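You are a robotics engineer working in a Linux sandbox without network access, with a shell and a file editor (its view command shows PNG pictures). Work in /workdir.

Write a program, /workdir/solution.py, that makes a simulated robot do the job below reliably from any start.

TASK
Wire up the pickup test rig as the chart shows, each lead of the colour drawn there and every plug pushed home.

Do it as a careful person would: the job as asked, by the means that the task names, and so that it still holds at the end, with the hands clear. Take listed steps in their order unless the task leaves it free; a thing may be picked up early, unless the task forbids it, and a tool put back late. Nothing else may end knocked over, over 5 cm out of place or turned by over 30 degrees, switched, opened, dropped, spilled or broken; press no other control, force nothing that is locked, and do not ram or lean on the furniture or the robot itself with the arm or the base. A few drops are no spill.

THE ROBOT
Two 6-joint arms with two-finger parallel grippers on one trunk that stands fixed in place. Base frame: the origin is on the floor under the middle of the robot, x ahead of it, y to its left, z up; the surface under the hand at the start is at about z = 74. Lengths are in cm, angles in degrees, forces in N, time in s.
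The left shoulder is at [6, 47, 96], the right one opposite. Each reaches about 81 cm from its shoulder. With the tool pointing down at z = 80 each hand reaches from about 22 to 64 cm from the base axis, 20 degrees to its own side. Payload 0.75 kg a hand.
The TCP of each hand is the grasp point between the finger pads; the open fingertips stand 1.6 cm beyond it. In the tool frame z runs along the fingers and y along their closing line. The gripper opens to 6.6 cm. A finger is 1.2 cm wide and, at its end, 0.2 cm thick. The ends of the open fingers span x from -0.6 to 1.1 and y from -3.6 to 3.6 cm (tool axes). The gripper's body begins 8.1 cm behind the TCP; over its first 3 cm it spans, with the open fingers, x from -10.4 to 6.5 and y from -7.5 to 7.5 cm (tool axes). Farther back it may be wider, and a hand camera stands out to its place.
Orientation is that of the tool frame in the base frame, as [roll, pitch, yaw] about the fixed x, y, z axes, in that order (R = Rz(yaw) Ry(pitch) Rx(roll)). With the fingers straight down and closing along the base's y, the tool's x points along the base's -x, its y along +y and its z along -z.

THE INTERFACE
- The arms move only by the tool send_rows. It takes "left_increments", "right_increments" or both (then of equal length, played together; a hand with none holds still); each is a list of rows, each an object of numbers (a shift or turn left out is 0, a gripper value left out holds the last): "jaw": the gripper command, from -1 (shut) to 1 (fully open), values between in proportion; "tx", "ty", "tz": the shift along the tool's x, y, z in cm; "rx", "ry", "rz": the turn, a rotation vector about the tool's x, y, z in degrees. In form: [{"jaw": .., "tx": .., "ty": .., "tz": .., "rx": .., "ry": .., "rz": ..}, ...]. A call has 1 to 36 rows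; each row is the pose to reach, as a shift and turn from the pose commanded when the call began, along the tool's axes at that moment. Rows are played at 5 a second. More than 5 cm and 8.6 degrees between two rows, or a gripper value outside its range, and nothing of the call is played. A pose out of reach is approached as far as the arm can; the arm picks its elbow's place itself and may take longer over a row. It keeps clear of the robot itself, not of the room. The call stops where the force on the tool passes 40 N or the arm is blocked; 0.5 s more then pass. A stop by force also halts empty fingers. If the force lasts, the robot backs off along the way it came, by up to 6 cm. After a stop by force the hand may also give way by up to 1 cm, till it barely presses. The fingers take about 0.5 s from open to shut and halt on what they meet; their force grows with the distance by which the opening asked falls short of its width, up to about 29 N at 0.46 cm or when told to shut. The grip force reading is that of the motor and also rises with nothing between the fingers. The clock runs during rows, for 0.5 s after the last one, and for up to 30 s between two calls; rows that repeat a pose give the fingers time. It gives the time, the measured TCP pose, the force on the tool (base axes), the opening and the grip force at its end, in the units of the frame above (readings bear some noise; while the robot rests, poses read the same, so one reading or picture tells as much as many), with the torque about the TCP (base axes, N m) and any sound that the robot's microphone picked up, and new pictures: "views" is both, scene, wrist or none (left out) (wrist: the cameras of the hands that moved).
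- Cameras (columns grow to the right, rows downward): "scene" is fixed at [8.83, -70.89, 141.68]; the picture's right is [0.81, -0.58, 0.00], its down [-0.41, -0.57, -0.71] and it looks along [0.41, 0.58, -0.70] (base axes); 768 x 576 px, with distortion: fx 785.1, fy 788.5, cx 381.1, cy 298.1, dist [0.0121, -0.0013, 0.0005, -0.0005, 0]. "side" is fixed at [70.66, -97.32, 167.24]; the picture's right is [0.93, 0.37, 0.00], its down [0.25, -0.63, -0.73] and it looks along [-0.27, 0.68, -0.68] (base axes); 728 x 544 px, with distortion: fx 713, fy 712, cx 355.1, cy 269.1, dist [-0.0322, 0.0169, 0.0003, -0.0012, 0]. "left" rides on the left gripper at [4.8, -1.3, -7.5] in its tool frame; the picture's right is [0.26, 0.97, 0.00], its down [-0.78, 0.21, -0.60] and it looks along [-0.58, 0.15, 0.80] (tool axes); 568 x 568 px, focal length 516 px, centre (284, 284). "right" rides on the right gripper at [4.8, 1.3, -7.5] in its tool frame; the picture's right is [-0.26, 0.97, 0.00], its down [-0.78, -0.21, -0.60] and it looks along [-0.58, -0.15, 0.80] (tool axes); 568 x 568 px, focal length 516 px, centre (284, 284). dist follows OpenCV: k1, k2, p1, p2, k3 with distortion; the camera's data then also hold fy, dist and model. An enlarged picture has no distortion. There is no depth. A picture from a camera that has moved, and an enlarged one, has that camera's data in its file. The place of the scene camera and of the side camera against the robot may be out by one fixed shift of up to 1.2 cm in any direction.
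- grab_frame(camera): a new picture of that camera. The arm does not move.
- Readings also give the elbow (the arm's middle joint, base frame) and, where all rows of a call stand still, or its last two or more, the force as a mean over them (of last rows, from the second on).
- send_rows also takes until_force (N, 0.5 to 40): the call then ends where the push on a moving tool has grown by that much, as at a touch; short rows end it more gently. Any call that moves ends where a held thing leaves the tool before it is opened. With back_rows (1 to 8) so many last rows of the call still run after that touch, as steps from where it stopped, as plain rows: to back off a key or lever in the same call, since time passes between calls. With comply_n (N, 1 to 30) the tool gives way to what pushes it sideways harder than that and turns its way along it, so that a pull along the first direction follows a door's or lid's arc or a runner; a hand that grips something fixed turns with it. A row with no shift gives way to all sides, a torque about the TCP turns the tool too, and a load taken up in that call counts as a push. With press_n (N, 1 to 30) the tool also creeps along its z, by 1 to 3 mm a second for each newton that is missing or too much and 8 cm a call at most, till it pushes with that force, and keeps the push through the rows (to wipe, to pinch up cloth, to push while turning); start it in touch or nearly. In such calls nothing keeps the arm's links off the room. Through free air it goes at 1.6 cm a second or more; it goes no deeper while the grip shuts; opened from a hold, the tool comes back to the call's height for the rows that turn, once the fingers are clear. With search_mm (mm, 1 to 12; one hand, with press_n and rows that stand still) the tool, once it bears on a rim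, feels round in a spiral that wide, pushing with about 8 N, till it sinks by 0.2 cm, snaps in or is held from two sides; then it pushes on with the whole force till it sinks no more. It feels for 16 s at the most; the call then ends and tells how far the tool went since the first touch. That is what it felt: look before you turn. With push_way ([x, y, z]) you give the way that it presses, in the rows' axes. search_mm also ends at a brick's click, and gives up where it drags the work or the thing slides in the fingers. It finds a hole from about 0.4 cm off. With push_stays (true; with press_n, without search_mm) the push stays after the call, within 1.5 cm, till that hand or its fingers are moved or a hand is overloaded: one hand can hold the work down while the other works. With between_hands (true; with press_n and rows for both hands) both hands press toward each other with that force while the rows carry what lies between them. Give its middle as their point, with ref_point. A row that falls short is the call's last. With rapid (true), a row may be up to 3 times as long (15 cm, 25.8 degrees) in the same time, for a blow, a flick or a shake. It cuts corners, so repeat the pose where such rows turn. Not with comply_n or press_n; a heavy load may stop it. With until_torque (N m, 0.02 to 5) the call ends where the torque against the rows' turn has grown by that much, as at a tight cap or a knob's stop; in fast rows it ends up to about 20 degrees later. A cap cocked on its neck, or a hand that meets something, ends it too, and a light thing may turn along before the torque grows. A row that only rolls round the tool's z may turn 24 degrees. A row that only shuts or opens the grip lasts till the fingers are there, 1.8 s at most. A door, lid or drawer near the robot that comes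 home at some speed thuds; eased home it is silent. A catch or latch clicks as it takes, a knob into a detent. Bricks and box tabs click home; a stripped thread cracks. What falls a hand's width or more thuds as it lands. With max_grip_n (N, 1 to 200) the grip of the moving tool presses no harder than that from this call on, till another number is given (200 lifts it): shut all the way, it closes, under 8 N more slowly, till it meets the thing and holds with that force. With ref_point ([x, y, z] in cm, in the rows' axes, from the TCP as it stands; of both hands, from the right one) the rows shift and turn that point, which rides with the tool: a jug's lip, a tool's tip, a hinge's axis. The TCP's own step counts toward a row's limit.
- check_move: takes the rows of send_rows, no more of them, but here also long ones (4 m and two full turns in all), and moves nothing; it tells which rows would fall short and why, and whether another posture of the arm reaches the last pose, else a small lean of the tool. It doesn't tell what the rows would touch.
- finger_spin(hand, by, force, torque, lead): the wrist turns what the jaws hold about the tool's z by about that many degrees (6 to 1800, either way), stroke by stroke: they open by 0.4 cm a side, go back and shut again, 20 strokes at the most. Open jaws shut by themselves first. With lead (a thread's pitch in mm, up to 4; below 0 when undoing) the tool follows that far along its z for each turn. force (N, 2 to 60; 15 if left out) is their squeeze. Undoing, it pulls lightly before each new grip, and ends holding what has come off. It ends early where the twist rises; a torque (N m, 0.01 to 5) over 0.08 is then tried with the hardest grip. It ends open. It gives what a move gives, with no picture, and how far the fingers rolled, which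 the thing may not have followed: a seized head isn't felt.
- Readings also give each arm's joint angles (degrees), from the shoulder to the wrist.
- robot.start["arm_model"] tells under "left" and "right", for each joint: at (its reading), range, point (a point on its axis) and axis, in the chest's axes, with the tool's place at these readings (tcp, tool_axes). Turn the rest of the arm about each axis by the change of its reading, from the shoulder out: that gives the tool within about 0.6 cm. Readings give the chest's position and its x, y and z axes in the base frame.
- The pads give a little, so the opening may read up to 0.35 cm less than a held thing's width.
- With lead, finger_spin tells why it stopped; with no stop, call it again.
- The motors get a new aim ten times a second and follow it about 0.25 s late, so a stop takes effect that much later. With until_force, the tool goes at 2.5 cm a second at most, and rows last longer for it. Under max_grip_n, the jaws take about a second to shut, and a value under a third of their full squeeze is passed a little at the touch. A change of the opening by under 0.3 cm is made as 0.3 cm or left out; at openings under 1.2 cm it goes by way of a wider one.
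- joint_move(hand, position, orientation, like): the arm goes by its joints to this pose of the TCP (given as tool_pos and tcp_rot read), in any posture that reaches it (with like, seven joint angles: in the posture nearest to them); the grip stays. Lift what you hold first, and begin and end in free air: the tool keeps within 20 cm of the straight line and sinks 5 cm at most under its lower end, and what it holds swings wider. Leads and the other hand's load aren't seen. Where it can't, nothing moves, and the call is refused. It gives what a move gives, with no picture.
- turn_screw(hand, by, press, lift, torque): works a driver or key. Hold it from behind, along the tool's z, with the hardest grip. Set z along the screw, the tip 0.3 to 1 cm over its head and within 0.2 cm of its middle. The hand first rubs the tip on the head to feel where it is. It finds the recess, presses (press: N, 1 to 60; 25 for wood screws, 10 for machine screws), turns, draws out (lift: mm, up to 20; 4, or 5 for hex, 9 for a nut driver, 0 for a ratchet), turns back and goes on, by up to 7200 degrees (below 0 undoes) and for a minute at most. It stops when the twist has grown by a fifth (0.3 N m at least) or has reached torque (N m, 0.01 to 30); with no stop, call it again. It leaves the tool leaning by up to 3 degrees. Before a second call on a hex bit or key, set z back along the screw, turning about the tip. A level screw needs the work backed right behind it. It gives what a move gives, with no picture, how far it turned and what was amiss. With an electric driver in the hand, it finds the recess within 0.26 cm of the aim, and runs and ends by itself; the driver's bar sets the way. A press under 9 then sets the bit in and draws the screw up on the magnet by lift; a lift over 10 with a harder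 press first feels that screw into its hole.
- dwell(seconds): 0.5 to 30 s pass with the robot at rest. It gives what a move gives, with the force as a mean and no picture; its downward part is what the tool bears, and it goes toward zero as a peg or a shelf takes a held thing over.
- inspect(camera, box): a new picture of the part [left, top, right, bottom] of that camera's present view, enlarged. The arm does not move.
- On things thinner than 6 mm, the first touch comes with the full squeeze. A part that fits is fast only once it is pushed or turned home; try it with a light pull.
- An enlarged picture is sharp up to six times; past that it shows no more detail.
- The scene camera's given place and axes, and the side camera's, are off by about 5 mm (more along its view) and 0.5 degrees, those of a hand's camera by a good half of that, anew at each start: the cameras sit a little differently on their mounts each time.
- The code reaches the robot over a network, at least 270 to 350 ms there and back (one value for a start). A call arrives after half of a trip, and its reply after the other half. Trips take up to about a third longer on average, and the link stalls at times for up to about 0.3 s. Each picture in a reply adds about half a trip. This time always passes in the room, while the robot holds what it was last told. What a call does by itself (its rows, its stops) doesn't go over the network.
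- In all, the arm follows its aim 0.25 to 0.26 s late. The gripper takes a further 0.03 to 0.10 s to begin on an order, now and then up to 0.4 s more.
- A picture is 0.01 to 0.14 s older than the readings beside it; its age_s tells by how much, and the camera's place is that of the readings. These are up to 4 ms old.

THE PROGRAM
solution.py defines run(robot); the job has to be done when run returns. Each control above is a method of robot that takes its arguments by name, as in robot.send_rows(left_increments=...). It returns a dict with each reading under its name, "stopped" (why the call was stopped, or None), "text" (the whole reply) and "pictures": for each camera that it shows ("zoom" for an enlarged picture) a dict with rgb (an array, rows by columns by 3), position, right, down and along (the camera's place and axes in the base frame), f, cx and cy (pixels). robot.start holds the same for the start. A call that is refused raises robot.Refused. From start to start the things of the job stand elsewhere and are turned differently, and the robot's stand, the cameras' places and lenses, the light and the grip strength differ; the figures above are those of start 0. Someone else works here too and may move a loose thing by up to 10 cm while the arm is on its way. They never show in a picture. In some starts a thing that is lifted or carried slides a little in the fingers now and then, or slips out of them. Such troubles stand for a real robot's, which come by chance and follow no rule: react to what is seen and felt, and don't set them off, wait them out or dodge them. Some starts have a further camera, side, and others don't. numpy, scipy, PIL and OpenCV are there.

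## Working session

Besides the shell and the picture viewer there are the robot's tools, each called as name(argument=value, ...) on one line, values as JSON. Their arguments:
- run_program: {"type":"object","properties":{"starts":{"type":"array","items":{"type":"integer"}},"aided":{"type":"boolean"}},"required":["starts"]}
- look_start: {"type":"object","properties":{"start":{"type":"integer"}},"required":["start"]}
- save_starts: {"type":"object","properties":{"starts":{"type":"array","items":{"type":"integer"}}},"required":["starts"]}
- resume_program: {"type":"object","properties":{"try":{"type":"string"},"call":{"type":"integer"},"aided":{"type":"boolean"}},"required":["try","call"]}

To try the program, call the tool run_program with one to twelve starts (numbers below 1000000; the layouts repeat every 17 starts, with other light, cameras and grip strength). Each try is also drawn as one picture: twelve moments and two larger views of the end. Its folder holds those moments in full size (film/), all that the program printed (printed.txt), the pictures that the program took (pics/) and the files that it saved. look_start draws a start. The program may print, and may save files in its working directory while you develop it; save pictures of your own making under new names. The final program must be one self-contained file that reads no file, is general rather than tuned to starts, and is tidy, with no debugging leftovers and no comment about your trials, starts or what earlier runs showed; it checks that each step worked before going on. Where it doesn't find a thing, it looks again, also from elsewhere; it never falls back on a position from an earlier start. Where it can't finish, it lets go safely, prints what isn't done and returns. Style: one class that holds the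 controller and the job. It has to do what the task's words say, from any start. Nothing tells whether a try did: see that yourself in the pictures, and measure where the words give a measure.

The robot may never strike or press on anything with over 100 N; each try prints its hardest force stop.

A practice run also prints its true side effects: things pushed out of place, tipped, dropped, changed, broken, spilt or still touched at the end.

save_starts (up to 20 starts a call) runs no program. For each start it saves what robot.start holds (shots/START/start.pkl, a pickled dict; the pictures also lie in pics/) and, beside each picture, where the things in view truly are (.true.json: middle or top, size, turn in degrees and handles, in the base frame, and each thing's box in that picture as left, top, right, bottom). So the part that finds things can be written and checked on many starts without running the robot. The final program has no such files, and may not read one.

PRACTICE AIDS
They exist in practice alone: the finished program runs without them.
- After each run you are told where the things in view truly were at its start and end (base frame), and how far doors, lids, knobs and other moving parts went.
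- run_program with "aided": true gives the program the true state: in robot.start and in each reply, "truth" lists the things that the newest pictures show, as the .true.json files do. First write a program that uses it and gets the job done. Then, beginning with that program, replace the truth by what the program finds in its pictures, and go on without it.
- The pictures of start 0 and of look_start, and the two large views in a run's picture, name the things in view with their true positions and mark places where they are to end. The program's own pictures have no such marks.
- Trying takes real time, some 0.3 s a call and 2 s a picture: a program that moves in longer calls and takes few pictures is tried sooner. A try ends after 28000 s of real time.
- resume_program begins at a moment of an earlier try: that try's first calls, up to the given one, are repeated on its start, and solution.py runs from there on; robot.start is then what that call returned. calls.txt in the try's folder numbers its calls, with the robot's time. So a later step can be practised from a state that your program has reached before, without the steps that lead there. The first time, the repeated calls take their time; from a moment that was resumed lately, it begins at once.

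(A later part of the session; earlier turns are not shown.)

```bash
cd /workdir/src; sed -n 420,700p c_class.py
```

```text
        self.bear(hand, self.place(hand, self.arms[hand].q, aim - UP * .3, TABLE_GRASP), TABLE_GRASP, -3 * UP)
        self.shut(hand, 'plug', plug)
        self.ease(hand)
        say('  closed', self.arms[hand].width, 'opening', width, 'at', self.at(hand, TABLE_GRASP) - aim, 'tilt', tilt_of(self.arms[hand].plug.axis))  #dev
        self.shift(hand, UP * max(TOP + 9 - aim[2], 3), pace=2.5)
        self.check(hand)

    def options(self, plugs):
        """The ways to pick the lead up, with their costs. Plugs that lie alone and have not been tried are best."""
        for plug, hand in product(plugs, SIDE):
            crowd = sum(2 * max(0, 2.6 - length(plug.middle - other.middle)) for other in plugs if other is not plug)
            tries = sum(length(plug.middle - p) < 1.2 for p in self.lead.tried)
            cost = self.hold_for(hand, plug)[0] + crowd + 4 * tries - 15 * plug.score
            if cost < np.inf:
                yield SimpleNamespace(cost=cost, tries=tries, hand=hand, plug=plug)

    def fetch(self):
        """Looks for the lead, first where it is likeliest to be, and picks it up."""
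        lead, options = self.lead, []
        searches = [partial(self.search_table, hand, out) for hand in (lead.side, OTHER[lead.side]) for out in (27, 38)]
        searches.insert(0 if lead.carried else 2, self.search_rig)
        for search in searches:
            plugs = search()
            say('  found', [(p.middle, p.axis, round(p.score, 2)) for p in plugs])  #dev
            options += self.options(plugs)
            if any(not option.tries and option.plug.score > .56 for option in options):
                break
        if not options:
            raise RuntimeError('no loose plug is within reach')
        best = min(options, key=lambda option: option.cost)
        say('  option', round(best.cost, 1), best.plug.middle, best.hand)  #dev
        lead.tried.append(best.plug.middle)
        if len(lead.tried) == 1:
            self.lanes[best.hand] = best.plug.middle[0]
        self.make_way(best.hand, best.plug.middle)
        self.pick(best.hand, best.plug)

    # ------------------------------------------------------------ from hand to hand

    def plugs_in_air(self, hand, aim, spread, ceiling):
        """Looks from two sides for plugs that hang within about spread of the aim."""
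        views = []
        for azimuth in (-42 * SIDE[hand], -78 * SIDE[hand]):
            R = lean(azimuth, TILT)
            p = self.within_reach(hand, R, aim - heading(azimuth) * (4 + 1.35 * spread))
            views.append(self.look(hand, self.goto(hand, R, p, width=OPEN, hold=3, views='wrist')))
        points = grid(aim, (spread + 1, spread + 1, spread), .3)
        axes = [-UP] + [axis for axis in ALL_AXES if 20 < slant_of(axis) < 100]
        points = points[(points[:, 2] > TOP + 3) & (points[:, 2] < ceiling)]
        plugs = find_plugs(views, self.lead.colour, points, axes, .45)
        for plug in plugs:
            plug.views = views
        say('  hanging', [v.n for v in views], [(p.middle - aim, p.axis, round(p.score, 2)) for p in plugs])  #dev
        return plugs

    def hanging_plug(self, hand, guess, spread, ceiling):
        """Finds the plug that hangs near the guess, in ever wider searches. A wide one is followed by a closer look,
        by which time a swinging lead has come to rest."""
        for more in (0, 3, 6):
            plugs = self.plugs_in_air(hand, guess + UP * more, spread + more, ceiling)
            if plugs and spread + more > 3:
                plugs = self.plugs_in_air(hand, plugs[0].middle, 3, ceiling)
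            if plugs:
                return plugs[0]
        raise RuntimeError('no plug hangs there')

    def carrying(self, hand):
        """The orientation in which a hand carries its end of the lead."""
        arm = self.arms[hand]
        return lean(FACING[hand], min(tilt_of(arm.plug.axis), 95) if arm.grasp == 'plug' else CORD_TILT)

    def aloft(self, hand):
        """Where a hand holds its plug so that the other one hangs free above the rig."""
        return np.array([self.rig[0] - 7, 5 * SIDE[hand], 121 if self.arms[hand].grasp == 'plug' else 113])

    def dangle(self, hand):
        """A hand lifts the lead by one end till it hangs free. Gives the plug that the other hand sees at the lower
        end."""
        arm, top = self.arms[hand], self.aloft(hand)
        p = self.at(hand, arm.plug.middle)
        via = [(*p[:2], max(p[2], 100)), (min(p[0], self.rig[0] + 6), p[1], max(p[2], top[2] - 4))]
        self.lead.carried = True
        self.goto(hand, self.carrying(hand), top, arm.plug.middle, via)
        self.check(hand)
        return self.hanging_plug(OTHER[hand], np.array([top[0] + 4, 3.5 * SIDE[hand], 100]), 6, top[2] - 4)

    def side_for(self, hand, p, point, axis, frame):
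        """The azimuth to come from to p, with the orientation that frame gives for it. A plug that hangs aslant is
        to point to one side."""
        azimuths = FACING[hand] + np.arange(-50, 91, 10) * SIDE[hand]
        for azimuth in sorted(azimuths, key=lambda a: max(abs(axis @ heading(a)), .2) + abs(a - FACING[hand]) / 300):
            if all(self.solve(hand, frame(azimuth), p - heading(azimuth) * back, point) is not None for back in (0, 7)):
                return azimuth
        return FACING[hand]

    def hand_cord(self):
        """The worker lifts the lead by one end, and the helper pinches the cord above the other plug, where it runs
        steeply upward."""
        helper, plug = self.lead.helper, self.dangle(self.lead.worker)
        cord = follow_cord(plug.views, self.lead.colour, plug)[2:]
        p = cord[1 + np.minimum(np.diff(cord[:, 2]), 1).argmax()]
        azimuth = self.side_for(helper, p, PINCH, plug.axis, partial(lean, tilt=CORD_TILT))
        R = lean(azimuth, CORD_TILT)
        say('  pinch', p, 'kink', ramp(slant_of(plug.axis), 15, 45), 'azimuth', azimuth, p - plug.middle)  #dev
        self.goto(helper, R, p - heading(azimuth) * 6, PINCH)
        self.goto(helper, R, p, PINCH, pace=2)
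        self.settle(helper, p, PINCH, .3)
        self.shut(helper, 'cord', plug)
        back = -heading(FACING[helper])
        self.goto(helper, self.carrying(helper), p + back * 7 + UP * 8, PINCH, [p + back * 6], hold=2)
        self.check(helper)

    def take(self, hand, plug, azimuth, slant=0):
        """Takes a hanging plug, with the hand rolled aside by at least this slant. The opening tells how it went:
        the fingers fell short, went too deep, or met the body's corners and have to come from another side."""
        arm, aim = self.arms[hand], plug.middle - plug.axis * .2
        ways = azimuth - np.array([30, 20, 10]) * SIDE[hand]
        way = first = next((a for a in ways if self.solve(hand, taking(plug.axis, a, slant), aim) is not None), azimuth)
        for _ in range(4):
            R = taking(plug.axis, way, slant)
            self.grip(hand, 3.6)
            self.goto(hand, R, aim - heading(way) * 3.5)
            self.goto(hand, R, aim, pace=1.5)
            self.settle(hand, aim, GRASP, .15, 3)
            self.shut(hand, 'plug', plug)
            say('  take', int((way - azimuth) * SIDE[hand]), arm.width, self.look(hand).n)  #dev
            if arm.width < 1.05:
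                deeper = heading(way) * (.8 if arm.width < .4 else max(4 * (arm.width - 1.12), -1))
                aim, plug.middle = aim + deeper, plug.middle + deeper
            elif arm.width > 1.185 and way == first:
                way = first + 50 * SIDE[hand]
            else:
                break
        self.check(hand)

    def take_end(self, hand):
        """The other hand lifts the lead by one end, and this one takes the plug at the other, rolled so that its top
        passes the cord."""
        self.make_way(OTHER[hand], np.r_[self.rig[0], 0, TOP])
        plug = self.dangle(OTHER[hand])
        azimuth = self.side_for(hand, plug.middle, GRASP, plug.axis, partial(taking, plug.axis, slant=18))
        self.take(hand, plug, azimuth, 18)

    def take_second(self, first, second):
        """The worker takes the plug that hangs right below the helper's fingers, and the helper lets go. This is
        done on that side of the first socket from which the way to the second twists the cord least. The helper
        points a little toward the first socket, which keeps the cord out of the worker's way."""
        worker, helper, arm = self.lead.worker, self.lead.helper, self.arms[self.lead.helper]
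        inward = SOCKETS[second][0] < SOCKETS[first][0]
        place = self.socket(first) + (-7 if inward else 8, 0, 13)
        azimuths = FACING[helper] - SIDE[helper] * np.arange(0 if inward else 40, -1, -10)
        for _ in range(2):
            frames = [upright(arm.plug.axis, azimuth) for azimuth in azimuths]
            R = next((R for R in frames if self.solve(helper, R, place, arm.plug.middle) is not None), frames[-1])
            p = self.within_reach(helper, R, place, arm.plug.middle)
            self.goto(helper, R, p, arm.plug.middle)
            self.check(helper)
            plug = self.hanging_plug(worker, p, 3, p[2] + 9)
            if slant_of(plug.axis) < 18:
                break
            tool = self.tool(helper)
            arm.plug = SimpleNamespace(middle=moved(inverse(tool), plug.middle), axis=plug.axis @ tool[:3, :3])
        self.take(worker, plug, FACING[worker])
        self.let_go(helper)

    def let_down(self, giver):
        """One hand lets go of its end of the lead, near where that will hang from the other."""
        places = {OTHER[giver]: self.aloft(OTHER[giver]) - UP * 3, giver: self.aloft(giver) * LEVEL + UP * 102}
        paths = {}
        with suppress(RuntimeError):
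            for hand, p in places.items():
                point = self.arms[hand].plug.middle
                via = [self.at(hand, point) + (0, 4 * SIDE[hand], 5)]
                paths[hand] = self.path(hand, self.carrying(hand), p, point, via)
            self.travel(paths, pace=2.5)
        self.let_go(giver)

    # ------------------------------------------------------------ plugging in

    def approaches(self, hand, name):
        """The azimuths to come from, and how good each is: clear of plugs and the robot, with the wrist bent."""
        socket, scores = self.socket(name), {}
        others = np.reshape([self.socket(other) - socket for other in self.holes if other != name], (-1, 3))
        for azimuth in azimuth_of(socket - SHOULDER[hand]) + np.arange(-60, 61, 5):
            R = lean(azimuth, TILT)
            qs = [self.solve(hand, R, socket + UP * z, near=NEUTRAL, reach=59.6) for z in (BODY, 8)]
            if all(q is not None for q in qs):
                back, aside = -others @ heading(azimuth), abs(others @ heading(azimuth + 90))
                room = (aside - np.minimum(2.2 + back / 4, 4.4))[abs(back - 7) < 9].min(initial=2)
                free = min(self.clearance(moved(self.tool(hand, qs[0]), HAND)), 1) + min(platform_gap(hand, qs[0]), 2.5)
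                bend = min(30, *(abs(q[4]) for q in qs))
                scores[azimuth] = 10 * room + 6 * free + bend / 3 - abs(azimuth - FACING[hand]) / 15
        return scores

    def approach(self, hand, name):
        scores = self.approaches(hand, name)
        if not scores:
            raise RuntimeError(f'the {hand} hand does not reach {name}')
        say('  approach', name, max(scores, key=scores.get), max(scores.values()))  #dev
        return max(scores, key=scores.get)

    def find_tip(self, hand, socket, azimuth):
        """Lowers the plug toward the socket and sees how it sits in the fingers. Gives its tip in the tool frame,
        and the last view."""
        arm, colour = self.arms[hand], self.lead.colour
        for _ in range(3):
            before, R = arm.plug, upright(arm.plug.axis, azimuth)
            tip = before.middle + before.axis * (BODY + PIN[colour])
            views = [self.look(hand, self.goto(hand, R, socket + UP * z, tip, pace=2.5, hold=2, views='wrist'))
                     for z in (4.8, 3.1, 1.6)]
            self.check(hand)
            plug = held_plug(views[::-1], colour, before)
            say('  in hand', views[-1].n, plug.middle, 'was', before.middle, 'tilt', tilt_of(plug.axis), tilt_of(before.axis), plug.score)  #dev
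            if -18 < tilt_of(plug.axis) - TILT < 13:
                arm.plug = SimpleNamespace(middle=plug.middle, axis=unit(plug.axis * [1, 0, 1]))
                if abs(tilt_of(plug.axis) - tilt_of(before.axis)) < 7:
                    return plug.middle + plug.axis * (BODY + PIN[colour]), views[-1]
            self.shift(hand, UP * 9)
        arm.askew = True
        raise RuntimeError('the plug has turned in the fingers')

    def stroke(self, hand, p, tip, wrist, touch=True):
        """Goes up and comes down on p with the wrist still. The three big joints slide all the way, so that their
        friction is known and the tip lands where it should. Gives where it got to."""
        arm = self.arms[hand]
        q = self.place(hand, np.r_[arm.q[:3], wrist.q], p, tip)
        above = self.place(hand, q, p + UP * 1.2, tip)
        run_up = above - DOWNWARD * [.9, 2.4, 2.2, 0, 0, 0]
        path = [above + (above - q) * .7, run_up, run_up, *np.linspace(run_up, above, 4)[1:],
                *np.linspace(above, q, 4)[1:]]
        if touch:
            path += list(np.linspace(q, self.place(hand, q, p - UP * .35, tip) + strain(hand, q, tip, -4 * UP), 5)[1:])
        path = path + np.r_[(sag(hand, q) + arm.bias + DOWNWARD * FRICTION)[:3], wrist.command - wrist.q]
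        self.steer(hand, [(arm.command + path[0] + (above - q) * .7) / 2, *path])
        arm.way[:3] = DOWNWARD[:3]
        if not touch:
            arm.bias[:3] += (q - arm.q)[:3].clip(-1, 1)
        return self.at(hand, tip)

    def find_hole(self, hand, socket, tip, azimuth):
        """Sets the tip down beside the hole, sees the way from there, and feels for the hole. Gives it, or None."""
        arm, R = self.arms[hand], upright(self.arms[hand].plug.axis, azimuth)
        along = unit(R @ (tip - arm.mounts[0][:3, 3]) * LEVEL)
        across = np.cross(UP, along)
        self.loc = loc = lambda e: np.array([e @ along, e @ across, e[2]])  #dev
        aim = socket + across * .9 * SIDE[hand]
        self.goto(hand, R, aim + UP * 1.8, tip, pace=2)
        wrist = SimpleNamespace(q=arm.q[3:], command=arm.command[3:])
        for _ in range(2):
            if length(self.stroke(hand, aim + UP, tip, wrist, False) - aim - UP) < .4:
                break
        for _ in range(3):
            p = self.stroke(hand, aim, tip, wrist)
            if p[2] > aim[2] - .3:
                break
            aim[2] = p[2]
        view = self.look(hand)
        seen_tip = moved(view.tool, tip)
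        hole, drift = p + hit(view, hole_pixel(view, socket), seen_tip[2]) - seen_tip, (aim - p) * LEVEL * .7
        say('  ref', view.n, 'stroke err', loc(p - aim), 'hole', loc(hole - socket), 'seen', loc(hit(view, hole_pixel(view, socket), TOP) - socket))  #dev
        if abs(hole[2] - socket[2]) > .8:
            return None
        cells = grid((0, 0, 0), (.8, .5, 0), .04)
        odds = (1 + (cells[:, 0] / .2) ** 2 + (cells[:, 1] / .1) ** 2) ** -2.5
        cells = hole + cells @ [along, across, UP]
        near = np.exp(-.5 * (length(cells[:, None] - cells) / .12) ** 2)
        for k in range(6):
            aim = cells[(near @ odds).argmax()]
            p = self.stroke(hand, aim + drift, tip, wrist)
            say('  try', loc(aim - hole)[:2], 'got', loc(p - hole))  #dev
            if .07 < hole[2] - p[2] < .22:
                self.press(hand, p, tip, self.tool(hand)[:3, :3], -5 * UP)
            self.check(hand)
            if hole[2] - self.at(hand, tip)[2] >= .22:
                return np.r_[self.at(hand, tip)[:2], hole[2]]
            odds *= 1 - .85 * np.exp(-(length((cells - p) * LEVEL) / .11) ** 4)
            drift = drift + (aim - p) * LEVEL * max(.3, 1 / (k + 2))
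        return None

    def press(self, hand, hole, point, R, force, **options):
        """Pushes with this force over the hole, with a slow to and fro that gets the joints past their friction."""
```

```bash
cd /workdir/src; sed -n 700,980p c_class.py
```

```text
        """Pushes with this force over the hole, with a slow to and fro that gets the joints past their friction."""
        q = self.solve(hand, R, np.r_[hole[:2], self.at(hand, point)[2]], point, reach=59.98, gap=-2)
        if q is None or abs(q - self.arms[hand].q).max() > 30:
            return None
        rest = q + sag(hand, q) + self.arms[hand].bias + strain(hand, q, point, force)
        swing = (DOWNWARD * FRICTION + strain(hand, q, point, 4 * R[:, 2])) * -np.sign(force[2])
        reply = self.steer(hand, [rest + swing * k for k in (-.5, -1, -1, -.3, .3, .6, .8, 1)], **options); say('   press', -force[2], 'tilt', tilt_of(-UP @ R), self.loc(self.at(hand, point) - hole), 'F', self.loc(np.array(self.reading[hand + '_contact_force'])), self.arms[hand].width); return reply  #dev
        return self.steer(hand, [rest + swing * k for k in (-.5, -1, -1, -.3, .3, .6, .8, 1)], **options)

    def push(self, hand, hole, tip, R, force, rock, roll, **options):
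        """Pushes the plug down, with the hand turned about its tip. A long pin leans less than a short one."""
        rock = min(rock / PIN[self.lead.colour], 66 - slant_of(R[:, 2]))
        R = turn(np.cross(R[:, 1], UP) * roll * SIDE[hand] - R[:, 1] * rock) @ R
        return self.press(hand, hole, tip, R, -force * UP, **options)

    def push_home(self, hand, hole, tip, R):
        """Goes through the pushes till the plug snaps in, or the hand has slid too deep or off the hole."""
        with suppress(RuntimeError):
            for push in HOME_PUSHES:
                self.push(hand, hole, tip, R, *push)
                if self.snapped:
                    self.push(hand, hole, tip, R, *push)
                off = self.at(hand, tip) - hole
                if self.snapped or -off[2] > PIN[self.lead.colour] + .15 or length(off * LEVEL) > .7:
                    break
        self.ease(hand)

    def draw_out(self, hand, point, R, height):
        """Pulls, harder and harder, till a point of the tool has risen to this height."""
        start = self.at(hand, point)
        for force in PULLS:
            self.press(hand, start, point, R, UP * force)
            if self.at(hand, point)[2] > height:
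                self.ease(hand)
                self.shift(hand, UP * 3)
                return self.check(hand)
        self.ease(hand)
        raise RuntimeError('the plug is stuck')

    def push_by_sleeve(self, hand, hole, R):
        """Takes the plug by its sleeve, so that the fingertips bear on the end of its body, and pushes."""
        height, self.arms[hand].grasp = 2 * BODY + .95, None
        for _ in range(3):
            self.grip(hand, 2)
            self.goto(hand, R, hole + UP * (height + .5), CORNER, pace=1.5)
            self.settle(hand, hole + UP * height, CORNER, .1)
            width = self.grip(hand, 0)
            say('  sleeve', height, width, self.look(hand).n)  #dev
            if .4 < width < .8:
                tip = CORNER - R[2] * (2 * BODY + PIN[self.lead.colour] - .3)
                self.push(hand, hole, tip, R, *FIRST_PUSHES[0])
                return self.push_home(hand, hole, tip, R)
            height += .45 if width > .8 else -.35 if width > .3 else -.55

    def begin(self, hand, hole, tip, R, view):
        """Pushes lightly. Tells whether the pin went into the hole, rather than the plug through the fingers."""
        for push in FIRST_PUSHES:
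            after = self.look(hand, self.push(hand, hole, tip, R, *push, views='wrist'))
            shift = 0 if self.snapped else plug_shift(view, after, self.arms[hand].plug)
            say('   shift', shift, self.nview)  #dev
            if shift > 8:
                break
            if self.snapped or hole[2] - self.at(hand, tip)[2] > PIN[self.lead.colour] - .8:
                return True
        return False

    def enter(self, hand, name, azimuth):
        """Gets the pin well into the socket's hole. Gives the plug's tip and the tool's orientation. What the hole
        is off along the camera's line of sight is an error of the tip, which the camera can't tell."""
        socket = self.socket(name)
        for _ in range(3):
            tip, view = self.find_tip(hand, socket, azimuth)
            hole = self.find_hole(hand, socket, tip, azimuth)
            if hole is None:
                say('  NO ENTRY')  #dev
                self.shift(hand, UP * 3)
                continue
            R, sight = self.tool(hand)[:3, :3], unit(tip - view.mount[:3, 3])
            error = sight * ((hole - socket) @ R @ sight)
            self.holes[name], tip = hole - R @ error, tip - error
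            if self.begin(hand, self.holes[name], tip, R, view):
                return tip, R
            say('  SHALLOW')  #dev
            self.draw_out(hand, tip, R, self.holes[name][2] + .2)
            del self.holes[name]
        self.arms[hand].askew = True
        raise RuntimeError(f'the plug does not go into {name}')

    def carry(self, hand, socket, azimuth):
        """A hand takes its plug to above the socket, while the other keeps its end of the lead out of the way."""
        arm, other = self.arms[hand], OTHER[hand]
        helped, R = bool(self.arms[other].grasp), upright(arm.plug.axis, azimuth)
        paths = {hand: self.path(hand, R, socket + UP * 7, via=[socket + UP * (24 if helped else 12)])}
        if helped:
            R = self.carrying(other)
            p = self.within_reach(other, R, socket + heading(-105 * SIDE[hand]) * 9 + UP * 19, PINCH)
            paths[other] = self.path(other, R, p, PINCH, [p + UP * 10])
        arm.askew = helped
        self.travel(paths)
        say('  carried', self.at(hand) - socket - UP * 7, [self.reading[h + '_contact_force'] for h in paths])  #dev
        if length(self.at(hand) - socket - UP * 7) > 2:
            raise RuntimeError('the cord is caught')
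        arm.askew = False
        if helped:
            self.check(other)

    def plug_in(self, hand, name):
        """A hand puts its plug into this socket and pushes it home."""
        socket, azimuth = self.socket(name), self.approach(hand, name)
        self.carry(hand, socket, azimuth)
        self.snapped = False
        tip, R = self.enter(hand, name, azimuth)
        self.push_home(hand, self.holes[name], tip, R)
        say('  corner', self.at(hand, CORNER)[2] - self.holes[name][2])  #dev
        R, back = lean(azimuth, TILT), -heading(azimuth)
        for _ in range(2):
            if not self.snapped:
                self.push_by_sleeve(hand, self.holes[name], R)
        if not self.snapped:
            raise RuntimeError(f'the plug does not snap into {name}')
        self.home.add(name)
        self.arms[hand].grasp = None
        self.grip(hand, 2.2)
        self.shift(hand, UP * 4 + back * 4, pace=2)
        self.goto(hand, R, socket + UP * 13 + back * 10)
        if self.arms[OTHER[hand]].grasp != 'cord':
            self.shift(hand, UP * 15 + back * 2)

    def unplug(self, name):
        """Draws the plug out of this socket again, and keeps it."""
        lead, hole = self.lead, self.holes[name]
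        hand = lead.helper if lead.shared and name == lead.sockets[1] else lead.worker
        azimuth, middle = self.approach(hand, name), hole + UP * (BODY if name in self.home else BODY + .5)
        R, back, aim = lean(azimuth, TILT), -heading(azimuth), middle + UP * .15
        self.withdraw(hand)
        if all(socket in self.holes for socket in lead.sockets):
            self.withdraw(OTHER[hand])
        self.goto(hand, R, aim + (UP + back) * 3, via=[aim + UP * 26 + back * 3], near=NEUTRAL, turned_at=.6, width=3)
        self.goto(hand, R, aim, pace=1.5)
        self.settle(hand, aim, GRASP, .1)
        self.home.discard(name)
        self.shut(hand, 'plug', SimpleNamespace(middle=middle, axis=-UP))
        lead.carried = True
        if self.arms[hand].width > .8:
            self.draw_out(hand, GRASP, R, aim[2] + PIN[lead.colour])
        del self.holes[name]
        self.check(hand)

    # ------------------------------------------------------------ the job

    def next_step(self):
        """Does what has to come next, by what the sockets and the hands hold. A helper that holds a plug well puts
        it in itself. A lead whose second plug has got away is taken out again by its first one."""
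        lead = self.lead
        worker, helper = self.arms[lead.worker], self.arms[lead.helper]
        taken = [name for name in lead.sockets if name in self.holes]
        free = [name for name in lead.sockets if name not in taken]
        proud = [name for name in taken if name not in self.home]
        say(' step', lead.colour, taken, proud, worker.grasp, helper.grasp, 'call', self.calls, 't', self.reading['time']); self.dump()  #dev
        if proud or (taken and not worker.grasp and not helper.grasp):
            self.unplug((proud or taken)[0])
        elif taken and not worker.grasp and helper.grasp == 'cord':
            self.take_second(*taken, *free)
        elif taken:
            hand = lead.worker if worker.grasp else lead.helper
            if self.arms[hand].askew:
                self.withdraw(hand)
            else:
                self.plug_in(hand, *free)
        elif not worker.grasp and not helper.grasp:
            self.fetch()
        elif not worker.grasp:
            self.take_end(lead.worker)
        elif not helper.grasp and lead.shared:
            self.take_end(lead.helper)
        elif not helper.grasp:
            self.hand_cord()
        elif helper.grasp == 'plug' and (helper.askew or not self.approaches(lead.helper, free[1])):
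            self.let_down(lead.helper)
        elif worker.askew:
            self.let_down(lead.worker)
        else:
            self.plug_in(lead.worker, free[0])

    def regroup(self):
        """After a step went wrong: finds out what the hands still hold, and gets the empty ones out of the way."""
        for hand, arm in self.arms.items():
            with suppress(RuntimeError, self.robot.Refused):
                self.check(hand)
            if not arm.grasp:
                with suppress(RuntimeError, self.robot.Refused):
                    self.withdraw(hand)

    def lay(self, hand):
        """Lays the lead that hangs from this hand out beside the rig, where one has been taken away."""
        x, y, z = self.lanes.get(hand, self.rig[0]), self.rig[1], self.at(hand)[2]
        R, far, near = lean(FACING[hand], 30), y + 36 * SIDE[hand], y + 24 * SIDE[hand]
        low = self.within_reach(hand, R, np.array([x, near, TABLE + 3]))
        self.goto(hand, R, low, via=[(x, far, z), (x, far, TABLE + 22)], turned_at=.5)

    def put_down(self):
        """Lets go of the lead close above the table, or above the rig if one end of it is in a socket."""
        lead = self.lead
        loose, lead.carried = not any(name in self.holes for name in lead.sockets), False
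        with suppress(RuntimeError, self.robot.Refused):
            if loose and all(arm.grasp for arm in self.arms.values()):
                self.let_down(lead.worker)
        for hand, arm in self.arms.items():
            with suppress(RuntimeError, self.robot.Refused):
                if arm.grasp and loose:
                    self.lay(hand)
                elif arm.grasp:
                    self.shift(hand, UP * (TOP + 8 - self.at(hand)[2]))
            with suppress(RuntimeError, self.robot.Refused):
                self.withdraw(hand)

    def wire(self, colour, first, second, side):
        """Puts in one lead. The worker does the plugging; it is the hand on the lead's side if that reaches. Sockets
        side by side are shared, one to each hand, since there the cord would hang between the worker's fingers."""
        near, far = ([name for name in (first, second) if self.approaches(hand, name)] for hand in (side, OTHER[side]))
        shared = SOCKETS[first][0] == SOCKETS[second][0] and first in far and second in near
        worker = side if len(near) == 2 and not shared else OTHER[side]
        self.lead = SimpleNamespace(colour=colour, sockets=(first, second), side=side, worker=worker,
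                                    helper=OTHER[worker], shared=shared, carried=False, tried=[])
        self.resumed()  #dev
        say('==', self.lead, 't', self.reading['time'])  #dev
        troubles = []
        while not self.home >= {first, second}:
            try:
                self.next_step()
            except (RuntimeError, self.robot.Refused) as trouble:
                print(f'{colour} lead: {trouble}')
                say('FAIL', trouble, 'call', self.calls, [arm.width for arm in self.arms.values()]); self.shot()  #dev
                troubles.append(str(trouble)[:40])
                self.regroup()
                if len(troubles) == 12:
                    return self.put_down()
                if troubles.count(troubles[-1]) % 3 == 0:
                    self.put_down()
        self.shot()  #dev

    def check_rig(self):
        """Looks for sockets that have lost their plug."""
        sightings = dict.fromkeys(self.holes, 0)
        for view in self.views_of_rig():
            spots = empty_sockets(view, self.rig)
            places = hit(view, spots[spots[:, 2] > 2.5, :2], TOP)
            for name in sightings:
                sightings[name] += (length(places - self.socket(name)) < .5).any()
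        say('check', sum(sightings.values()), [name for name in sightings if sightings[name]])  #dev
        self.holes = {name: hole for name, hole in self.holes.items() if sightings[name] < 2}
        self.home &= set(self.holes)

    def work(self):
        try:
            self.prepare()
            for _ in range(2):
                for colour, first, second, side in CHART:
                    if not self.home >= {first, second}:
                        self.wire(colour, first, second, side)
                self.check_rig()
                if self.home == set(SOCKETS):
                    break
        except (RuntimeError, self.robot.Refused) as trouble:
            print(f'stopped: {trouble}')
        for hand in SIDE:
            with suppress(RuntimeError, self.robot.Refused):
                self.withdraw(hand)
        for name in SOCKETS:
            if name not in self.home:
                print(f'not done: {name} has no plug pushed home')


def run(robot):
    Wiring(robot).work()
```

```bash
cd /workdir/src; cat b_vision.py; diff old/c_class_043.py c_class.py; diff old/a_base_043.py a_base.py
```

```text
# ---------------------------------------------------------------- pictures

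def make_view(picture):
    U, _, V = np.linalg.svd(np.array([picture['right'], picture['down'], picture['along']]).T)
    view = SimpleNamespace(rgb=picture['rgb'], T=pose(U @ V, picture['position']),
                           f=np.array([picture['f'], picture.get('fy', picture['f'])], float),
                           c=np.array([picture['cx'], picture['cy']], float) - .5)
    if 'dist' in picture:
        K = np.array([[view.f[0], 0, view.c[0]], [0, view.f[1], view.c[1]], [0, 0, 1]])
        view.rgb = cv2.undistort(view.rgb, K, np.array(picture['dist'], float))
    return view


def project(view, points, T=None):
    T = view.T if T is None else T
    d = (np.asarray(points, float) - T[:3, 3]) @ T[:3, :3]
    return d[..., :2] / np.maximum(d[..., 2:], 1e-3) * view.f + view.c


def ray(view, uv):
    return unit(np.concatenate([(uv - view.c) / view.f, np.ones(uv.shape[:-1] + (1,))], -1) @ view.T[:3, :3].T)


def hit(view, uv, z):
    """Where the rays through these pixels meet the height z."""
    d = ray(view, uv)
    return view.T[:3, 3] + d * (z - view.T[2, 3]) / d[..., 2:]


def scale(view, points):
    """Pixels for a cm at about the distance of these points."""
    return view.f[0] / np.median(length(points - view.T[:3, 3]))


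def sample(image, uv):
    """The image's values at a table of pixels; zero outside it."""
    parts = np.array_split(uv.astype(np.float32), len(uv) // 30000 + 1)
    return np.dstack([np.concatenate([cv2.remap(np.ascontiguousarray(image[..., k:k + 4]), p, None, cv2.INTER_LINEAR)
                                      for p in parts]) for k in range(0, image.shape[2], 4)])


def top_view(view, centre, half, z, res):
    """The picture laid out flat at height z, res pixels to a cm; where it is valid; and each pixel's place."""
    spans = [c - h + np.arange(int(2 * h * res) + 1) / res for c, h in zip(centre, half)]
    places = np.stack(np.meshgrid(*spans, [z], indexing='ij'), -1)[:, :, 0]
    uv = project(view, places).astype(np.float32)
    valid = ((uv > 0) & (uv < np.array(view.rgb.shape[1::-1]) - 1)).all(-1)
    flat = cv2.remap(view.rgb, uv, None, cv2.INTER_LINEAR, borderMode=cv2.BORDER_REPLICATE)
    return flat.astype(np.float32), valid, places


def ring_mean(image, inner, outer, res):
    n = int(outer * res + 1)
    r = np.hypot(*np.mgrid[-n:n + 1, -n:n + 1])
    kernel = np.clip(outer * res - r + .5, 0, 1) * (np.clip(r - inner * res + .5, 0, 1) if inner else 1)
    return cv2.filter2D(image.astype(np.float32), -1, kernel / kernel.sum())


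def rough_rig(view):
    """The rig's middle, from the green, purple and orange boxes in its front row."""
    flat, valid, places = top_view(view, (45, 0), (35, 35), TOP, 4)
    r, g, b = np.moveaxis(cv2.GaussianBlur(flat, (0, 0), 1) + 4, 2, 0)
    boxes = {11: (g > 1.2 * r) & (g > 1.1 * b), 0: (b > 1.35 * g) & (r > 1.08 * g), -11: (r > 1.45 * g) & (g > 1.7 * b)}
    score = sum(np.roll(cv2.blur((mask & valid).astype(np.float32), (33, 25)), -4 * y, 1) for y, mask in boxes.items())
    return places.reshape(-1, 3)[cv2.GaussianBlur(score, (0, 0), 3).argmax(), :2] + [10.8, 0]


def empty_sockets(view, rig, res=16):
    """Dark holes in bright rings on top of the rig: column, row and clearness of each."""
    flat, valid, places = top_view(view, rig, (19, 22), TOP, res)
    grey = flat.min(2)
    ring, hole = ring_mean(grey, .38, .6, res), ring_mean(grey, 0, .2, res)
    uneven = np.sqrt(np.maximum(ring_mean(grey * grey, .38, .6, res) - ring * ring, 0))
    tint = ring_mean(flat.max(2) - grey, .38, .6, res)
    score = (ring - hole) / (uneven + .06 * ring + .15 * tint + 2) * (ring_mean(valid, .38, .6, res) > .99)
    r, found = int(.42 * res), []
    disc = np.hypot(*np.mgrid[-r:r + 1, -r:r + 1]) <= r
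    for i, j in np.argwhere(((score == maximum_filter(score, res)) & (score > 1.6))[r:-r, r:-r]) + r:
        patch, depth = np.s_[i - r:i + r + 1, j - r:j + r + 1], ring[i, j] - hole[i, j]
        weight = np.clip(ring[i, j] - .25 * depth - grey[patch], 0, .5 * depth) * disc
        found.append([*project(view, np.tensordot(weight, places[patch]) / weight.sum()), score[i, j]])
    return np.reshape(found, (-1, 3))


def match_sockets(view, sockets, spots, most_turn, slack=1.0):
    """Pairs sockets with spots by turning the camera; gives the indices of both."""
    distance = length(sockets - view.T[:3, 3])
    wanted, seen = unit(sockets - view.T[:3, 3]), ray(view, spots[:, :2])
    pairs = np.argwhere(wanted @ seen.T > np.cos(np.radians(most_turn)))
    best, match = 0, np.zeros((2, 0), int)
    for k, (i, j) in enumerate(pairs):
        for m, n in pairs[:k]:
            if i == m or j == n or abs(length(wanted[i] - wanted[m]) / length(seen[j] - seen[n]) - 1) > .1:
                continue
            U, _, V = np.linalg.svd(wanted[[i, m]].T @ seen[[j, n]])
            R = U @ np.diag([1, 1, np.linalg.det(U @ V)]) @ V
            angle = np.degrees(np.arccos(np.clip((np.trace(R) - 1) / 2, -1, 1)))
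            miss = length(wanted[:, None] - seen @ R.T) * distance[:, None]
            good = np.nonzero(miss.min(1) < slack)[0]
            nearest = miss.argmin(1)[good]
            score = (1 - .4 * miss[good, nearest] / slack) @ np.minimum(spots[nearest, 2], 4) - .1 * angle
            if angle < most_turn and score > best:
                best, match = score, (good, nearest)
    return match


def hole_pixel(view, socket, spread=.5, res=40):
    """Where the socket's hole is seen at close range; where it is expected, if it is hidden."""
    flat, valid, places = top_view(view, socket, (2, 2), socket[2], res)
    grey = cv2.GaussianBlur(np.log(flat.min(2) + 4), (0, 0), 2.5)
    ring = [np.roll(grey, np.round(19 * heading(a)[:2]).astype(int), (0, 1)) for a in range(0, 360, 30)]
    off = length(project(view, places) - project(view, socket)) / scale(view, socket)
    rough = (np.sort(ring, 0)[2:8].mean(0) - ring_mean(grey, 0, .19, res)) * valid * np.exp(-.5 * (off / spread) ** 2)
    near = length(places - places.reshape(-1, 3)[rough.argmax()]) < .25
    fine = (ring_mean(grey, .36, .56, res) - ring_mean(grey, 0, .2, res)) * valid * near
    return project(view, places.reshape(-1, 3)[fine.argmax()] if fine.max() > .5 else socket)


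def log_colour(view, blur):
    return np.log(cv2.GaussianBlur(view.rgb.astype(np.float32), (0, 0), blur) + 4)


def wood_colour(views):
    """The table's log colour, against which a camera's colours are judged."""
    L = np.log(np.reshape([view.rgb for view in views], (-1, 3)) + 4.)
    red, blue = L[:, 0] - L[:, 1], L[:, 2] - L[:, 1]
    wood = (red > .02) & (red < .35) & (blue < -.12) & (blue > -.75) & (L[:, 1] > np.log(85))
    return np.median(L[wood], 0) if wood.sum() > 50 else np.log([175., 150, 105])


def ramp(x, start, end):
    return np.clip((x - start) / (end - start), 0, 1)


def paint(L, colour):
    """How much log colours, less that of the wood, look like a lead's colour, from 0 to 1."""
    light, red, blue = L[..., 1], L[..., 0] - L[..., 1], L[..., 2] - L[..., 1]
    if colour == 'red':
        return ramp(red, .25, .6) * ramp(blue, -.45, -.18)
    if colour == 'yellow':
        return ramp(blue, -.2, -.5) * ramp(abs(red), .36, .24)
    if colour == 'green':
        return ramp(red, -.3, -.6) * ramp(blue, .55, .3)
    if colour == 'blue':
        return ramp(blue, .47, .66) * ramp(red, -.24, -.42)
    neutral = ramp(abs(red + .15), .4, .25) * ramp(blue, .85, .65)
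    return ramp(light, -.2, -.5) * neutral * np.maximum(ramp(blue, .12, .25), ramp(light, -1, -1.4))


def layers(view, colour, blur, gloss=0, past_fingers=True):
    """For each pixel: three log colours, its paint with highlights up to gloss wide filled in, and whether it
    shows the room rather than a finger."""
    L = log_colour(view, blur) - view.wood
    shown = np.ones(L.shape[:2], np.uint8)
    if past_fingers:
        for finger in np.split(moved(view.tool, finger_points(view.width)), 2):
            cv2.fillConvexPoly(shown, cv2.convexHull(project(view, finger).astype(np.int32)), 0)
    painted = cv2.morphologyEx((paint(L, colour) * shown).astype(np.float32), cv2.MORPH_CLOSE,
                               cv2.getStructuringElement(cv2.MORPH_ELLIPSE, (int(gloss) | 1,) * 2))
    return np.dstack([L, painted, shown]).astype(np.float32)


def fingertip_shift(views):
    """Where the open fingertips are seen, from where the camera's place would put them (tool axes)."""
    view, image = views[0], np.median([log_colour(view, .8) for view in views], 0)
    T, points, outward = inverse(view.tool) @ view.T, [], []
    for side in (-1, 1):
        corners = np.array([(-.2, 0, 1.6), (.8, 0, 1.6), (.8, .12, 1.6), (1, .85, .6)]) + ACROSS * view.width / 2
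        corners[:, 1] *= side
        uv = project(view, corners, T)
        for i in (0, 2):
            normal = unit((uv[i + 1] - uv[i])[::-1] * [1, -1])
            points += list(between(corners[i:i + 2], np.linspace(.08, .92, 8), (0, 1)))
            outward += [normal * np.sign(normal @ (uv[i] - uv.mean(0)))] * 8
    shift = np.zeros(3)
    for half, step, band in (((.7, .5, .9), .06, 4), ((.22,) * 3, .03, 1.3), ((.075,) * 3, .01, 1.3)):
        shifts = grid(shift, half, step)
        uv, out = project(view, shifts[:, None] + points, T), band * np.array(outward)
        edge = (sample(image, uv + out) - sample(image, uv - out)).mean(2).clip(0)
        shift = shifts[np.log((edge / (edge + .5)).reshape(len(shifts), 4, -1).mean(2) + .05).mean(1).argmax()]
    return shift


# ---------------------------------------------------------------- plugs and cords
# A plug's pose is the middle of its body and its axis, which points toward the pin.

INSIDE = np.array([*product((-1, -.35, .35, 1), (-.4, 0, .4)), (-1.6, 0), (-2, 0), (-2.5, 0)]).T
FLAT = np.eye(3)[:2]
FLAT_AXES = np.array([heading(a) for a in range(0, 360, 15)])


def directions(spacing):
    """Unit vectors all round, about this many degrees apart."""
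    return np.array([lean(azimuth, tilt)[:, 2] for tilt in np.arange(spacing / 2, 180, spacing) for azimuth
                     in np.linspace(0, 360, int(360 / spacing * np.sin(np.radians(tilt))), endpoint=False)])


ALL_AXES, DIRECTIONS = np.array([axis for axis in directions(20) if slant_of(axis) < 140]), directions(7)


def outline(colour, close):
    """Points on a plug's outline, as columns: along, across, the radius of the rim that the point lies on,
    the way out (along, across), and the part of the outline that it belongs to."""
    pin, r, rows = PIN[colour], .275 if colour == 'red' else .175, []
    end = BODY + pin
    for s in (-1, 1):
        rows += [(BODY + pin * f, s * r, 0, 0, s, 4) for f in (.35, .55, .75)]
        if close:
            rows += [(a, s * .62, 0, 0, s, 0) for a in np.linspace(-1.1, 1.1, 6)]
            rows += [(BODY + .04, s * b, .6, 1, 0, 1) for b in (.06, .24, .34)]
            rows += [(-BODY, s * b, .64, -1, 0, 2) for b in (.44, .5)]
            rows += [(a, s * b, 0, 0, s, 3) for a, b in ((-1.6, .36), (-1.9, .325), (-2.2, .29))]
            rows += [(end, s * r * .2, r * .5, 1, 0, 5), (end - .08, s * r * .7, 0, .45, s * .9, 5)]
        else:
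            rows += [(a, s * .63, 0, 0, s, s > 0) for a in np.linspace(-1.1, 1.1, 6)]
            rows += [(BODY, s * b, .66, 1, 0, 2) for b in (.36, .48)] + [(-BODY, s * .48, .66, -1, 0, 3)]
            rows += [(a, s * b, 0, 0, s, 3) for a, b in ((-1.7, .34), (-2.1, .29))]
            rows += [(end, s * r * .3, r * .6, 1, 0, 4)]
    return np.array(rows).T


def plug_pixels(view, T, middles, axes, shape, band):
    """For plugs at these poses: the pixels just inside the outline, those just outside it, and some on the body."""
    along, across, rim, out_along, out_across, _ = shape
    eye = T[:3, 3] - middles
    side = unit(np.cross(axes, eye))
    frame = np.stack([axes, side, np.cross(side, axes)], 1)
    facing = np.sign((eye * axes).sum(1)[:, None] - along)
    bulge = -out_along * facing * np.sqrt(np.maximum(rim ** 2 - across ** 2, 0))

    def pixels(*place):
        return project(view, middles[:, None] + np.stack(np.broadcast_arrays(*place), -1) @ frame, T)

    return (pixels(along - band * out_along, across - band * out_across, bulge),
            pixels(along + band * out_along, across + band * out_across, bulge), pixels(*INSIDE, 0))


def likeness(views, images, colour, middles, axes, band):
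    """How well plugs at these poses fit the pictures, from 0 to 1."""
    shape = outline(colour, False)
    parts = np.eye(5)[shape[5].astype(int)]
    fill = fill_count = edge = edge_count = 0
    for view, image in zip(views, images):
        inner, outer, body = (sample(image, uv) for uv in plug_pixels(view, view.T, middles, axes, shape, band))
        fill, fill_count = fill + (body[..., 3] * body[..., 4]).sum(1), fill_count + body[..., 4].sum(1)
        shown, step = inner[..., 4] * outer[..., 4], length((inner - outer)[..., :3])
        edge, edge_count = edge + (shown * step / (step + .3)) @ parts, edge_count + shown @ parts
    return fill / (fill_count + 1) * np.exp(np.log((edge + .1) / (edge_count + .5)).mean(1))


def polish(score, middle, axis, moves, size, halvings):
    """Pattern search for the best pose; a move is a shift and a change of the axis."""
    steps = np.array(list(product((0, -1, 1), repeat=len(moves)))) @ moves
    for _ in range(40):
        middles, axes = middle + size * steps[:, :3], unit(axis + size * steps[:, 3:])
        scores = score(middles, axes)
        best = scores.argmax()
        middle, axis = middles[best], axes[best]
        if best == 0:
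            size, halvings = size / 2, halvings - 1
            if not halvings:
                break
    return SimpleNamespace(middle=middle, axis=axis, score=scores[best])


def find_plugs(views, colour, points, axes, least, shifts=np.eye(3)):
    """The plugs of a colour near these points and axes, best first. The first axis is always tried. A plug may leave
    its point by these shifts only; one that can't rise lies flat."""
    scales = [scale(view, points) for view in views]
    images = [layers(view, colour, max(.05 * s, .7), .8 * s) for view, s in zip(views, scales)]
    looks = np.array([sample(cv2.GaussianBlur(image[..., 3:], (0, 0), .2 * s), project(view, points)[:, None])[:, 0]
                      for view, image, s in zip(views, images, scales)])
    shown = looks[..., 1] > .9
    points = points[((looks[..., 0] * shown).sum(0) > .6 * shown.sum(0)) & (shown.sum(0) > (len(shifts) == 3))]
    if not len(points):
        return []
    scores = np.array([likeness(views, images, colour, points, np.tile(axis, (len(points), 1)), .22) for axis in axes])

    def refined(point, axis):
        turns = square_to(axis) if np.any(shifts @ UP) else np.cross(UP, axis)[None]
        moves = np.block([[shifts, 0 * shifts], [0 * turns, .6 * turns]])
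        return polish(partial(likeness, views, images, colour, band=.1), point, axis, moves, .12, 4)

    found = []
    for _ in range(8):
        if scores.max() < .7 * least:
            break
        near = length(points - points[scores.max(0).argmax()]) < .8
        starts = {0, *np.argsort(-scores[:, near].max(1))[:3]}
        plug = max((refined(points[(scores[k] * near).argmax()], axes[k]) for k in starts), key=lambda fit: fit.score)
        scores[:, near | (length(points - plug.middle) < 1.1)] = 0
        found.append(plug)
    found.sort(key=lambda plug: -plug.score)
    return [plug for k, plug in enumerate(found)
            if plug.score > least and all(length(plug.middle - better.middle) > .9 for better in found[:k])]


def held_plug(views, colour, guess):
    """The pose, in the tool frame, of the plug between the fingers. Only edges that stay put in all views count."""
    view, shape = views[0], outline(colour, True)
    T, askew = inverse(view.tool) @ view.T, np.cross(ACROSS, guess.axis)
    images = [layers(other, colour, 1.1, 35, False)[..., :4] for other in views]
    part = shape[5].astype(int)
    parts, band = np.eye(6)[part] / np.bincount(part), np.array([.08, .05, .14, .07, .04, .045])[part]
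    along_pin = (BODY + PIN[colour] - np.arange(.07, .6, .075))[:, None]

    def score(middles, axes):
        inner, outer, body = plug_pixels(view, T, middles, axes, shape, band)
        pin = project(view, middles[:, None] + along_pin * axes[:, None], T)
        steps = [length((sample(i, inner) - sample(i, outer))[..., :3]) for i in images]
        step = np.exp(np.log(np.add(steps, .03)).mean(0))
        fill = np.mean([sample(i, body)[..., 3].mean(1) for i in images], 0)
        broken = np.mean([length(np.diff(sample(i, pin)[..., :3], axis=1)).max(1) for i in images], 0)
        odd = .5 * np.minimum(broken, .6) + .02 * np.log1p((axes @ askew / .07) ** 2) + .02 * (axes[:, 1] / .03) ** 2
        return np.sqrt(fill) * np.exp(np.log((step / (step + .4)) @ parts).mean(1) - odd)

    middles = guess.middle + grid((0, 0, 0), (1.21, .21, 0), .06) @ [guess.axis, ACROSS, askew]
    axes = [turn(ACROSS * angle) @ guess.axis for angle in range(-30, 31, 3)]
    scores = np.array([score(middles, np.tile(axis, (len(middles), 1))) for axis in axes])
    fits = []
    for k in np.argsort(-scores.max(1))[:3]:
        shifts, turns = np.array([axes[k], ACROSS]), np.array([np.cross(ACROSS, axes[k]) * .8, ACROSS * .3])
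        moves = np.block([[shifts, 0 * shifts], [0 * turns, turns]])
        fits.append(polish(score, middles[scores[k].argmax()], axes[k], moves, .03, 3))
    return max(fits, key=lambda fit: fit.score)


def plug_shift(before, after, plug):
    """By how many pixels the rear end of a held plug has moved up or down between two views."""
    place = tuple(project(before, moved(before.tool, plug.middle - plug.axis * BODY)))
    template, window = (cv2.getRectSubPix(log_colour(view, 1), size, place)
                        for view, size in ((before, (44, 28)), (after, (64, 88))))
    return abs(cv2.matchTemplate(window, template, cv2.TM_CCOEFF_NORMED).max(1).argmax() - 30)


def cord_likeness(view, image, lines, halves):
    """How clearly a cord runs along each line of points, with its edges within one of these distances."""
    side = unit(np.cross(lines[:, -1:] - lines[:, :1], lines - view.T[:3, 3]))
    middle = sample(image, project(view, lines))
    step = np.max([np.min([length((sample(image, project(view, lines + side * half * way)) - middle)[..., :3])
                           for way in (-1, 1)], 0) for half in halves], 0)
    return (middle[..., 3] * step / (step + .3)).mean(1)


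def follow_cord(views, colour, plug, stride=1.3):
    """Points on the cord, a stride apart, from the sleeve of a hanging plug on."""
    images = [layers(view, colour, .8, 5) for view in views]
    paths, scores = plug.middle - plug.axis * np.array([[[2.6 - stride], [2.6]]]), np.zeros(1)
    for _ in range(5):
        straight = unit(paths[:, -1] - paths[:, -2]) @ DIRECTIONS.T
        old, new = np.nonzero(straight > .6)
        lines = paths[old, -1:] + DIRECTIONS[new, None] * np.linspace(.25, 1, 4)[:, None] * stride
        fit = np.prod([cord_likeness(view, image, lines, [.33]) + .2 for view, image in zip(views, images)], 0)
        scores = scores[old] + np.log(fit) + 1.5 * straight[old, new] + .3 * DIRECTIONS[new, 2]
        best = np.argsort(-scores)[:40]
        paths, scores = np.concatenate([paths[old[best]], lines[best, -1:]], 1), scores[best]
    return paths[0, 1:]


def cord_in_fingers(view, colour):
    """How clearly a cord or a plug's sleeve of this colour runs out of the shut fingers on the camera's side."""
    lines = [[(x, y + slope * (x - .6), z + .35 * x) for x in np.linspace(1.4, 2.8, 10)]
             for y, z, slope in product(np.arange(-.3, .31, .1), (-.5, .3, 1.1), np.arange(-.6, .61, .05))]
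    return cord_likeness(view, layers(view, colour, 1.5, 0, False), moved(view.tool, lines), (.36, .55, .85)).max()

298c298
<                 known, seen = match_sockets(view, self.sockets(), spots, 14 if not arm.sightings else 9 if len(arm.sightings) < 3 else 4)
---
>                 known, seen = match_sockets(view, self.sockets(), spots, (14, 9, 9, 4)[min(len(arm.sightings), 3)])
364c364
<         ways = []
---
>         ways, handed_over = [], hand == self.lead.helper and not self.lead.shared
369c369
<                 detour = 4 * (hand == self.lead.helper) + (6 + tilt / 30) * (tilt != TILT)
---
>                 detour = 4 * handed_over + (6 + tilt / 30) * (tilt != TILT)
468c468,469
<         plugs = find_plugs(views, self.lead.colour, points[(points[:, 2] > TOP + 3) & (points[:, 2] < ceiling)], axes, .45)
---
>         points = points[(points[:, 2] > TOP + 3) & (points[:, 2] < ceiling)]
>         plugs = find_plugs(views, self.lead.colour, points, axes, .45)
531,537c532,538
<     def take(self, plug, azimuth, slant=0):
<         """The worker takes a hanging plug, with the hand rolled aside by at least this slant. The body holds well
<         only by its flats, so fingers that meet its corners come again from another side."""
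<         worker, aim = self.lead.worker, plug.middle - plug.axis * .2
<         ways = azimuth - np.array([30, 20, 10]) * SIDE[worker]
<         first = next((a for a in ways if self.solve(worker, taking(plug.axis, a, slant), aim) is not None), azimuth)
<         for way in (first, first + 50 * SIDE[worker]):
---
>     def take(self, hand, plug, azimuth, slant=0):
>         """Takes a hanging plug, with the hand rolled aside by at least this slant. The opening tells how it went:
>         the fingers fell short, went too deep, or met the body's corners and have to come from another side."""
>         arm, aim = self.arms[hand], plug.middle - plug.axis * .2
>         ways = azimuth - np.array([30, 20, 10]) * SIDE[hand]
>         way = first = next((a for a in ways if self.solve(hand, taking(plug.axis, a, slant), aim) is not None), azimuth)
>         for _ in range(4):
539,545c540,551
<             self.grip(worker, 3.6)
<             self.goto(worker, R, aim - heading(way) * 3.5)
<             self.goto(worker, R, aim, pace=1.5)
<             self.settle(worker, aim, GRASP, .15, 3)
<             self.shut(worker, 'plug', plug)
<             say('  take', int((way - azimuth) * SIDE[worker]), self.arms[worker].width, self.look(worker).n)  #dev
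<             if self.arms[worker].width < .8 or 1.03 < self.arms[worker].width < 1.185:
---
>             self.grip(hand, 3.6)
>             self.goto(hand, R, aim - heading(way) * 3.5)
>             self.goto(hand, R, aim, pace=1.5)
>             self.settle(hand, aim, GRASP, .15, 3)
>             self.shut(hand, 'plug', plug)
>             say('  take', int((way - azimuth) * SIDE[hand]), arm.width, self.look(hand).n)  #dev
>             if arm.width < 1.05:
>                 deeper = heading(way) * (.8 if arm.width < .4 else max(4 * (arm.width - 1.12), -1))
>                 aim, plug.middle = aim + deeper, plug.middle + deeper
>             elif arm.width > 1.185 and way == first:
>                 way = first + 50 * SIDE[hand]
>             else:
547c553
<         self.check(worker)
---
>         self.check(hand)
549,555c555,561
<     def take_first(self):
<         """The helper lifts the lead by one end, and the worker takes the plug at the other, rolled so that the top
<         of its hand passes the cord."""
<         worker, helper = self.lead.worker, self.lead.helper
<         self.make_way(helper, np.r_[self.rig[0], 0, TOP])
<         plug = self.dangle(helper)
<         self.take(plug, self.side_for(worker, plug.middle, GRASP, plug.axis, partial(taking, plug.axis, slant=18)), 18)
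---
>     def take_end(self, hand):
>         """The other hand lifts the lead by one end, and this one takes the plug at the other, rolled so that its top
>         passes the cord."""
>         self.make_way(OTHER[hand], np.r_[self.rig[0], 0, TOP])
>         plug = self.dangle(OTHER[hand])
>         azimuth = self.side_for(hand, plug.middle, GRASP, plug.axis, partial(taking, plug.axis, slant=18))
>         self.take(hand, plug, azimuth, 18)
576c582
<         self.take(plug, FACING[worker])
---
>         self.take(worker, plug, FACING[worker])
823,824c829,831
<         """The worker draws the plug out of this socket again, and keeps it."""
<         hand, hole = self.lead.worker, self.holes[name]
---
>         """Draws the plug out of this socket again, and keeps it."""
>         lead, hole = self.lead, self.holes[name]
>         hand = lead.helper if lead.shared and name == lead.sockets[1] else lead.worker
828c835
<         if all(socket in self.holes for socket in self.lead.sockets):
---
>         if all(socket in self.holes for socket in lead.sockets):
835c842
<         self.lead.carried = True
---
>         lead.carried = True
837c844
<             self.draw_out(hand, GRASP, R, aim[2] + PIN[self.lead.colour])
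---
>             self.draw_out(hand, GRASP, R, aim[2] + PIN[lead.colour])
865c872,874
<             self.take_first()
---
>             self.take_end(lead.worker)
>         elif not helper.grasp and lead.shared:
>             self.take_end(lead.helper)
908,909c917,921
<         """Puts in one lead. The worker does the plugging; it is the hand on the lead's side if that reaches."""
<         worker = side if self.approaches(side, first) and self.approaches(side, second) else OTHER[side]
---
>         """Puts in one lead. The worker does the plugging; it is the hand on the lead's side if that reaches. Sockets
>         side by side are shared, one to each hand, since there the cord would hang between the worker's fingers."""
>         near, far = ([name for name in (first, second) if self.approaches(hand, name)] for hand in (side, OTHER[side]))
>         shared = SOCKETS[first][0] == SOCKETS[second][0] and first in far and second in near
>         worker = side if len(near) == 2 and not shared else OTHER[side]
911c923
<                                     helper=OTHER[worker], carried=False, tried=[])
---
>                                     helper=OTHER[worker], shared=shared, carried=False, tried=[])
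4,5c4,6
< ready. The first hand puts its plug in, takes the hanging one and puts that in too. The hand cameras find the things
< and check the steps; a hole is found by sight and touch, and a plug is home when it has snapped in.
---
> ready. The first hand puts its plug in, takes the hanging one and puts that in too. Where the two sockets lie side by
> side, each hand takes one plug and puts it in. The hand cameras find the things and check the steps; a hole is found
> by sight and touch, and a plug is home when it has snapped in.
```

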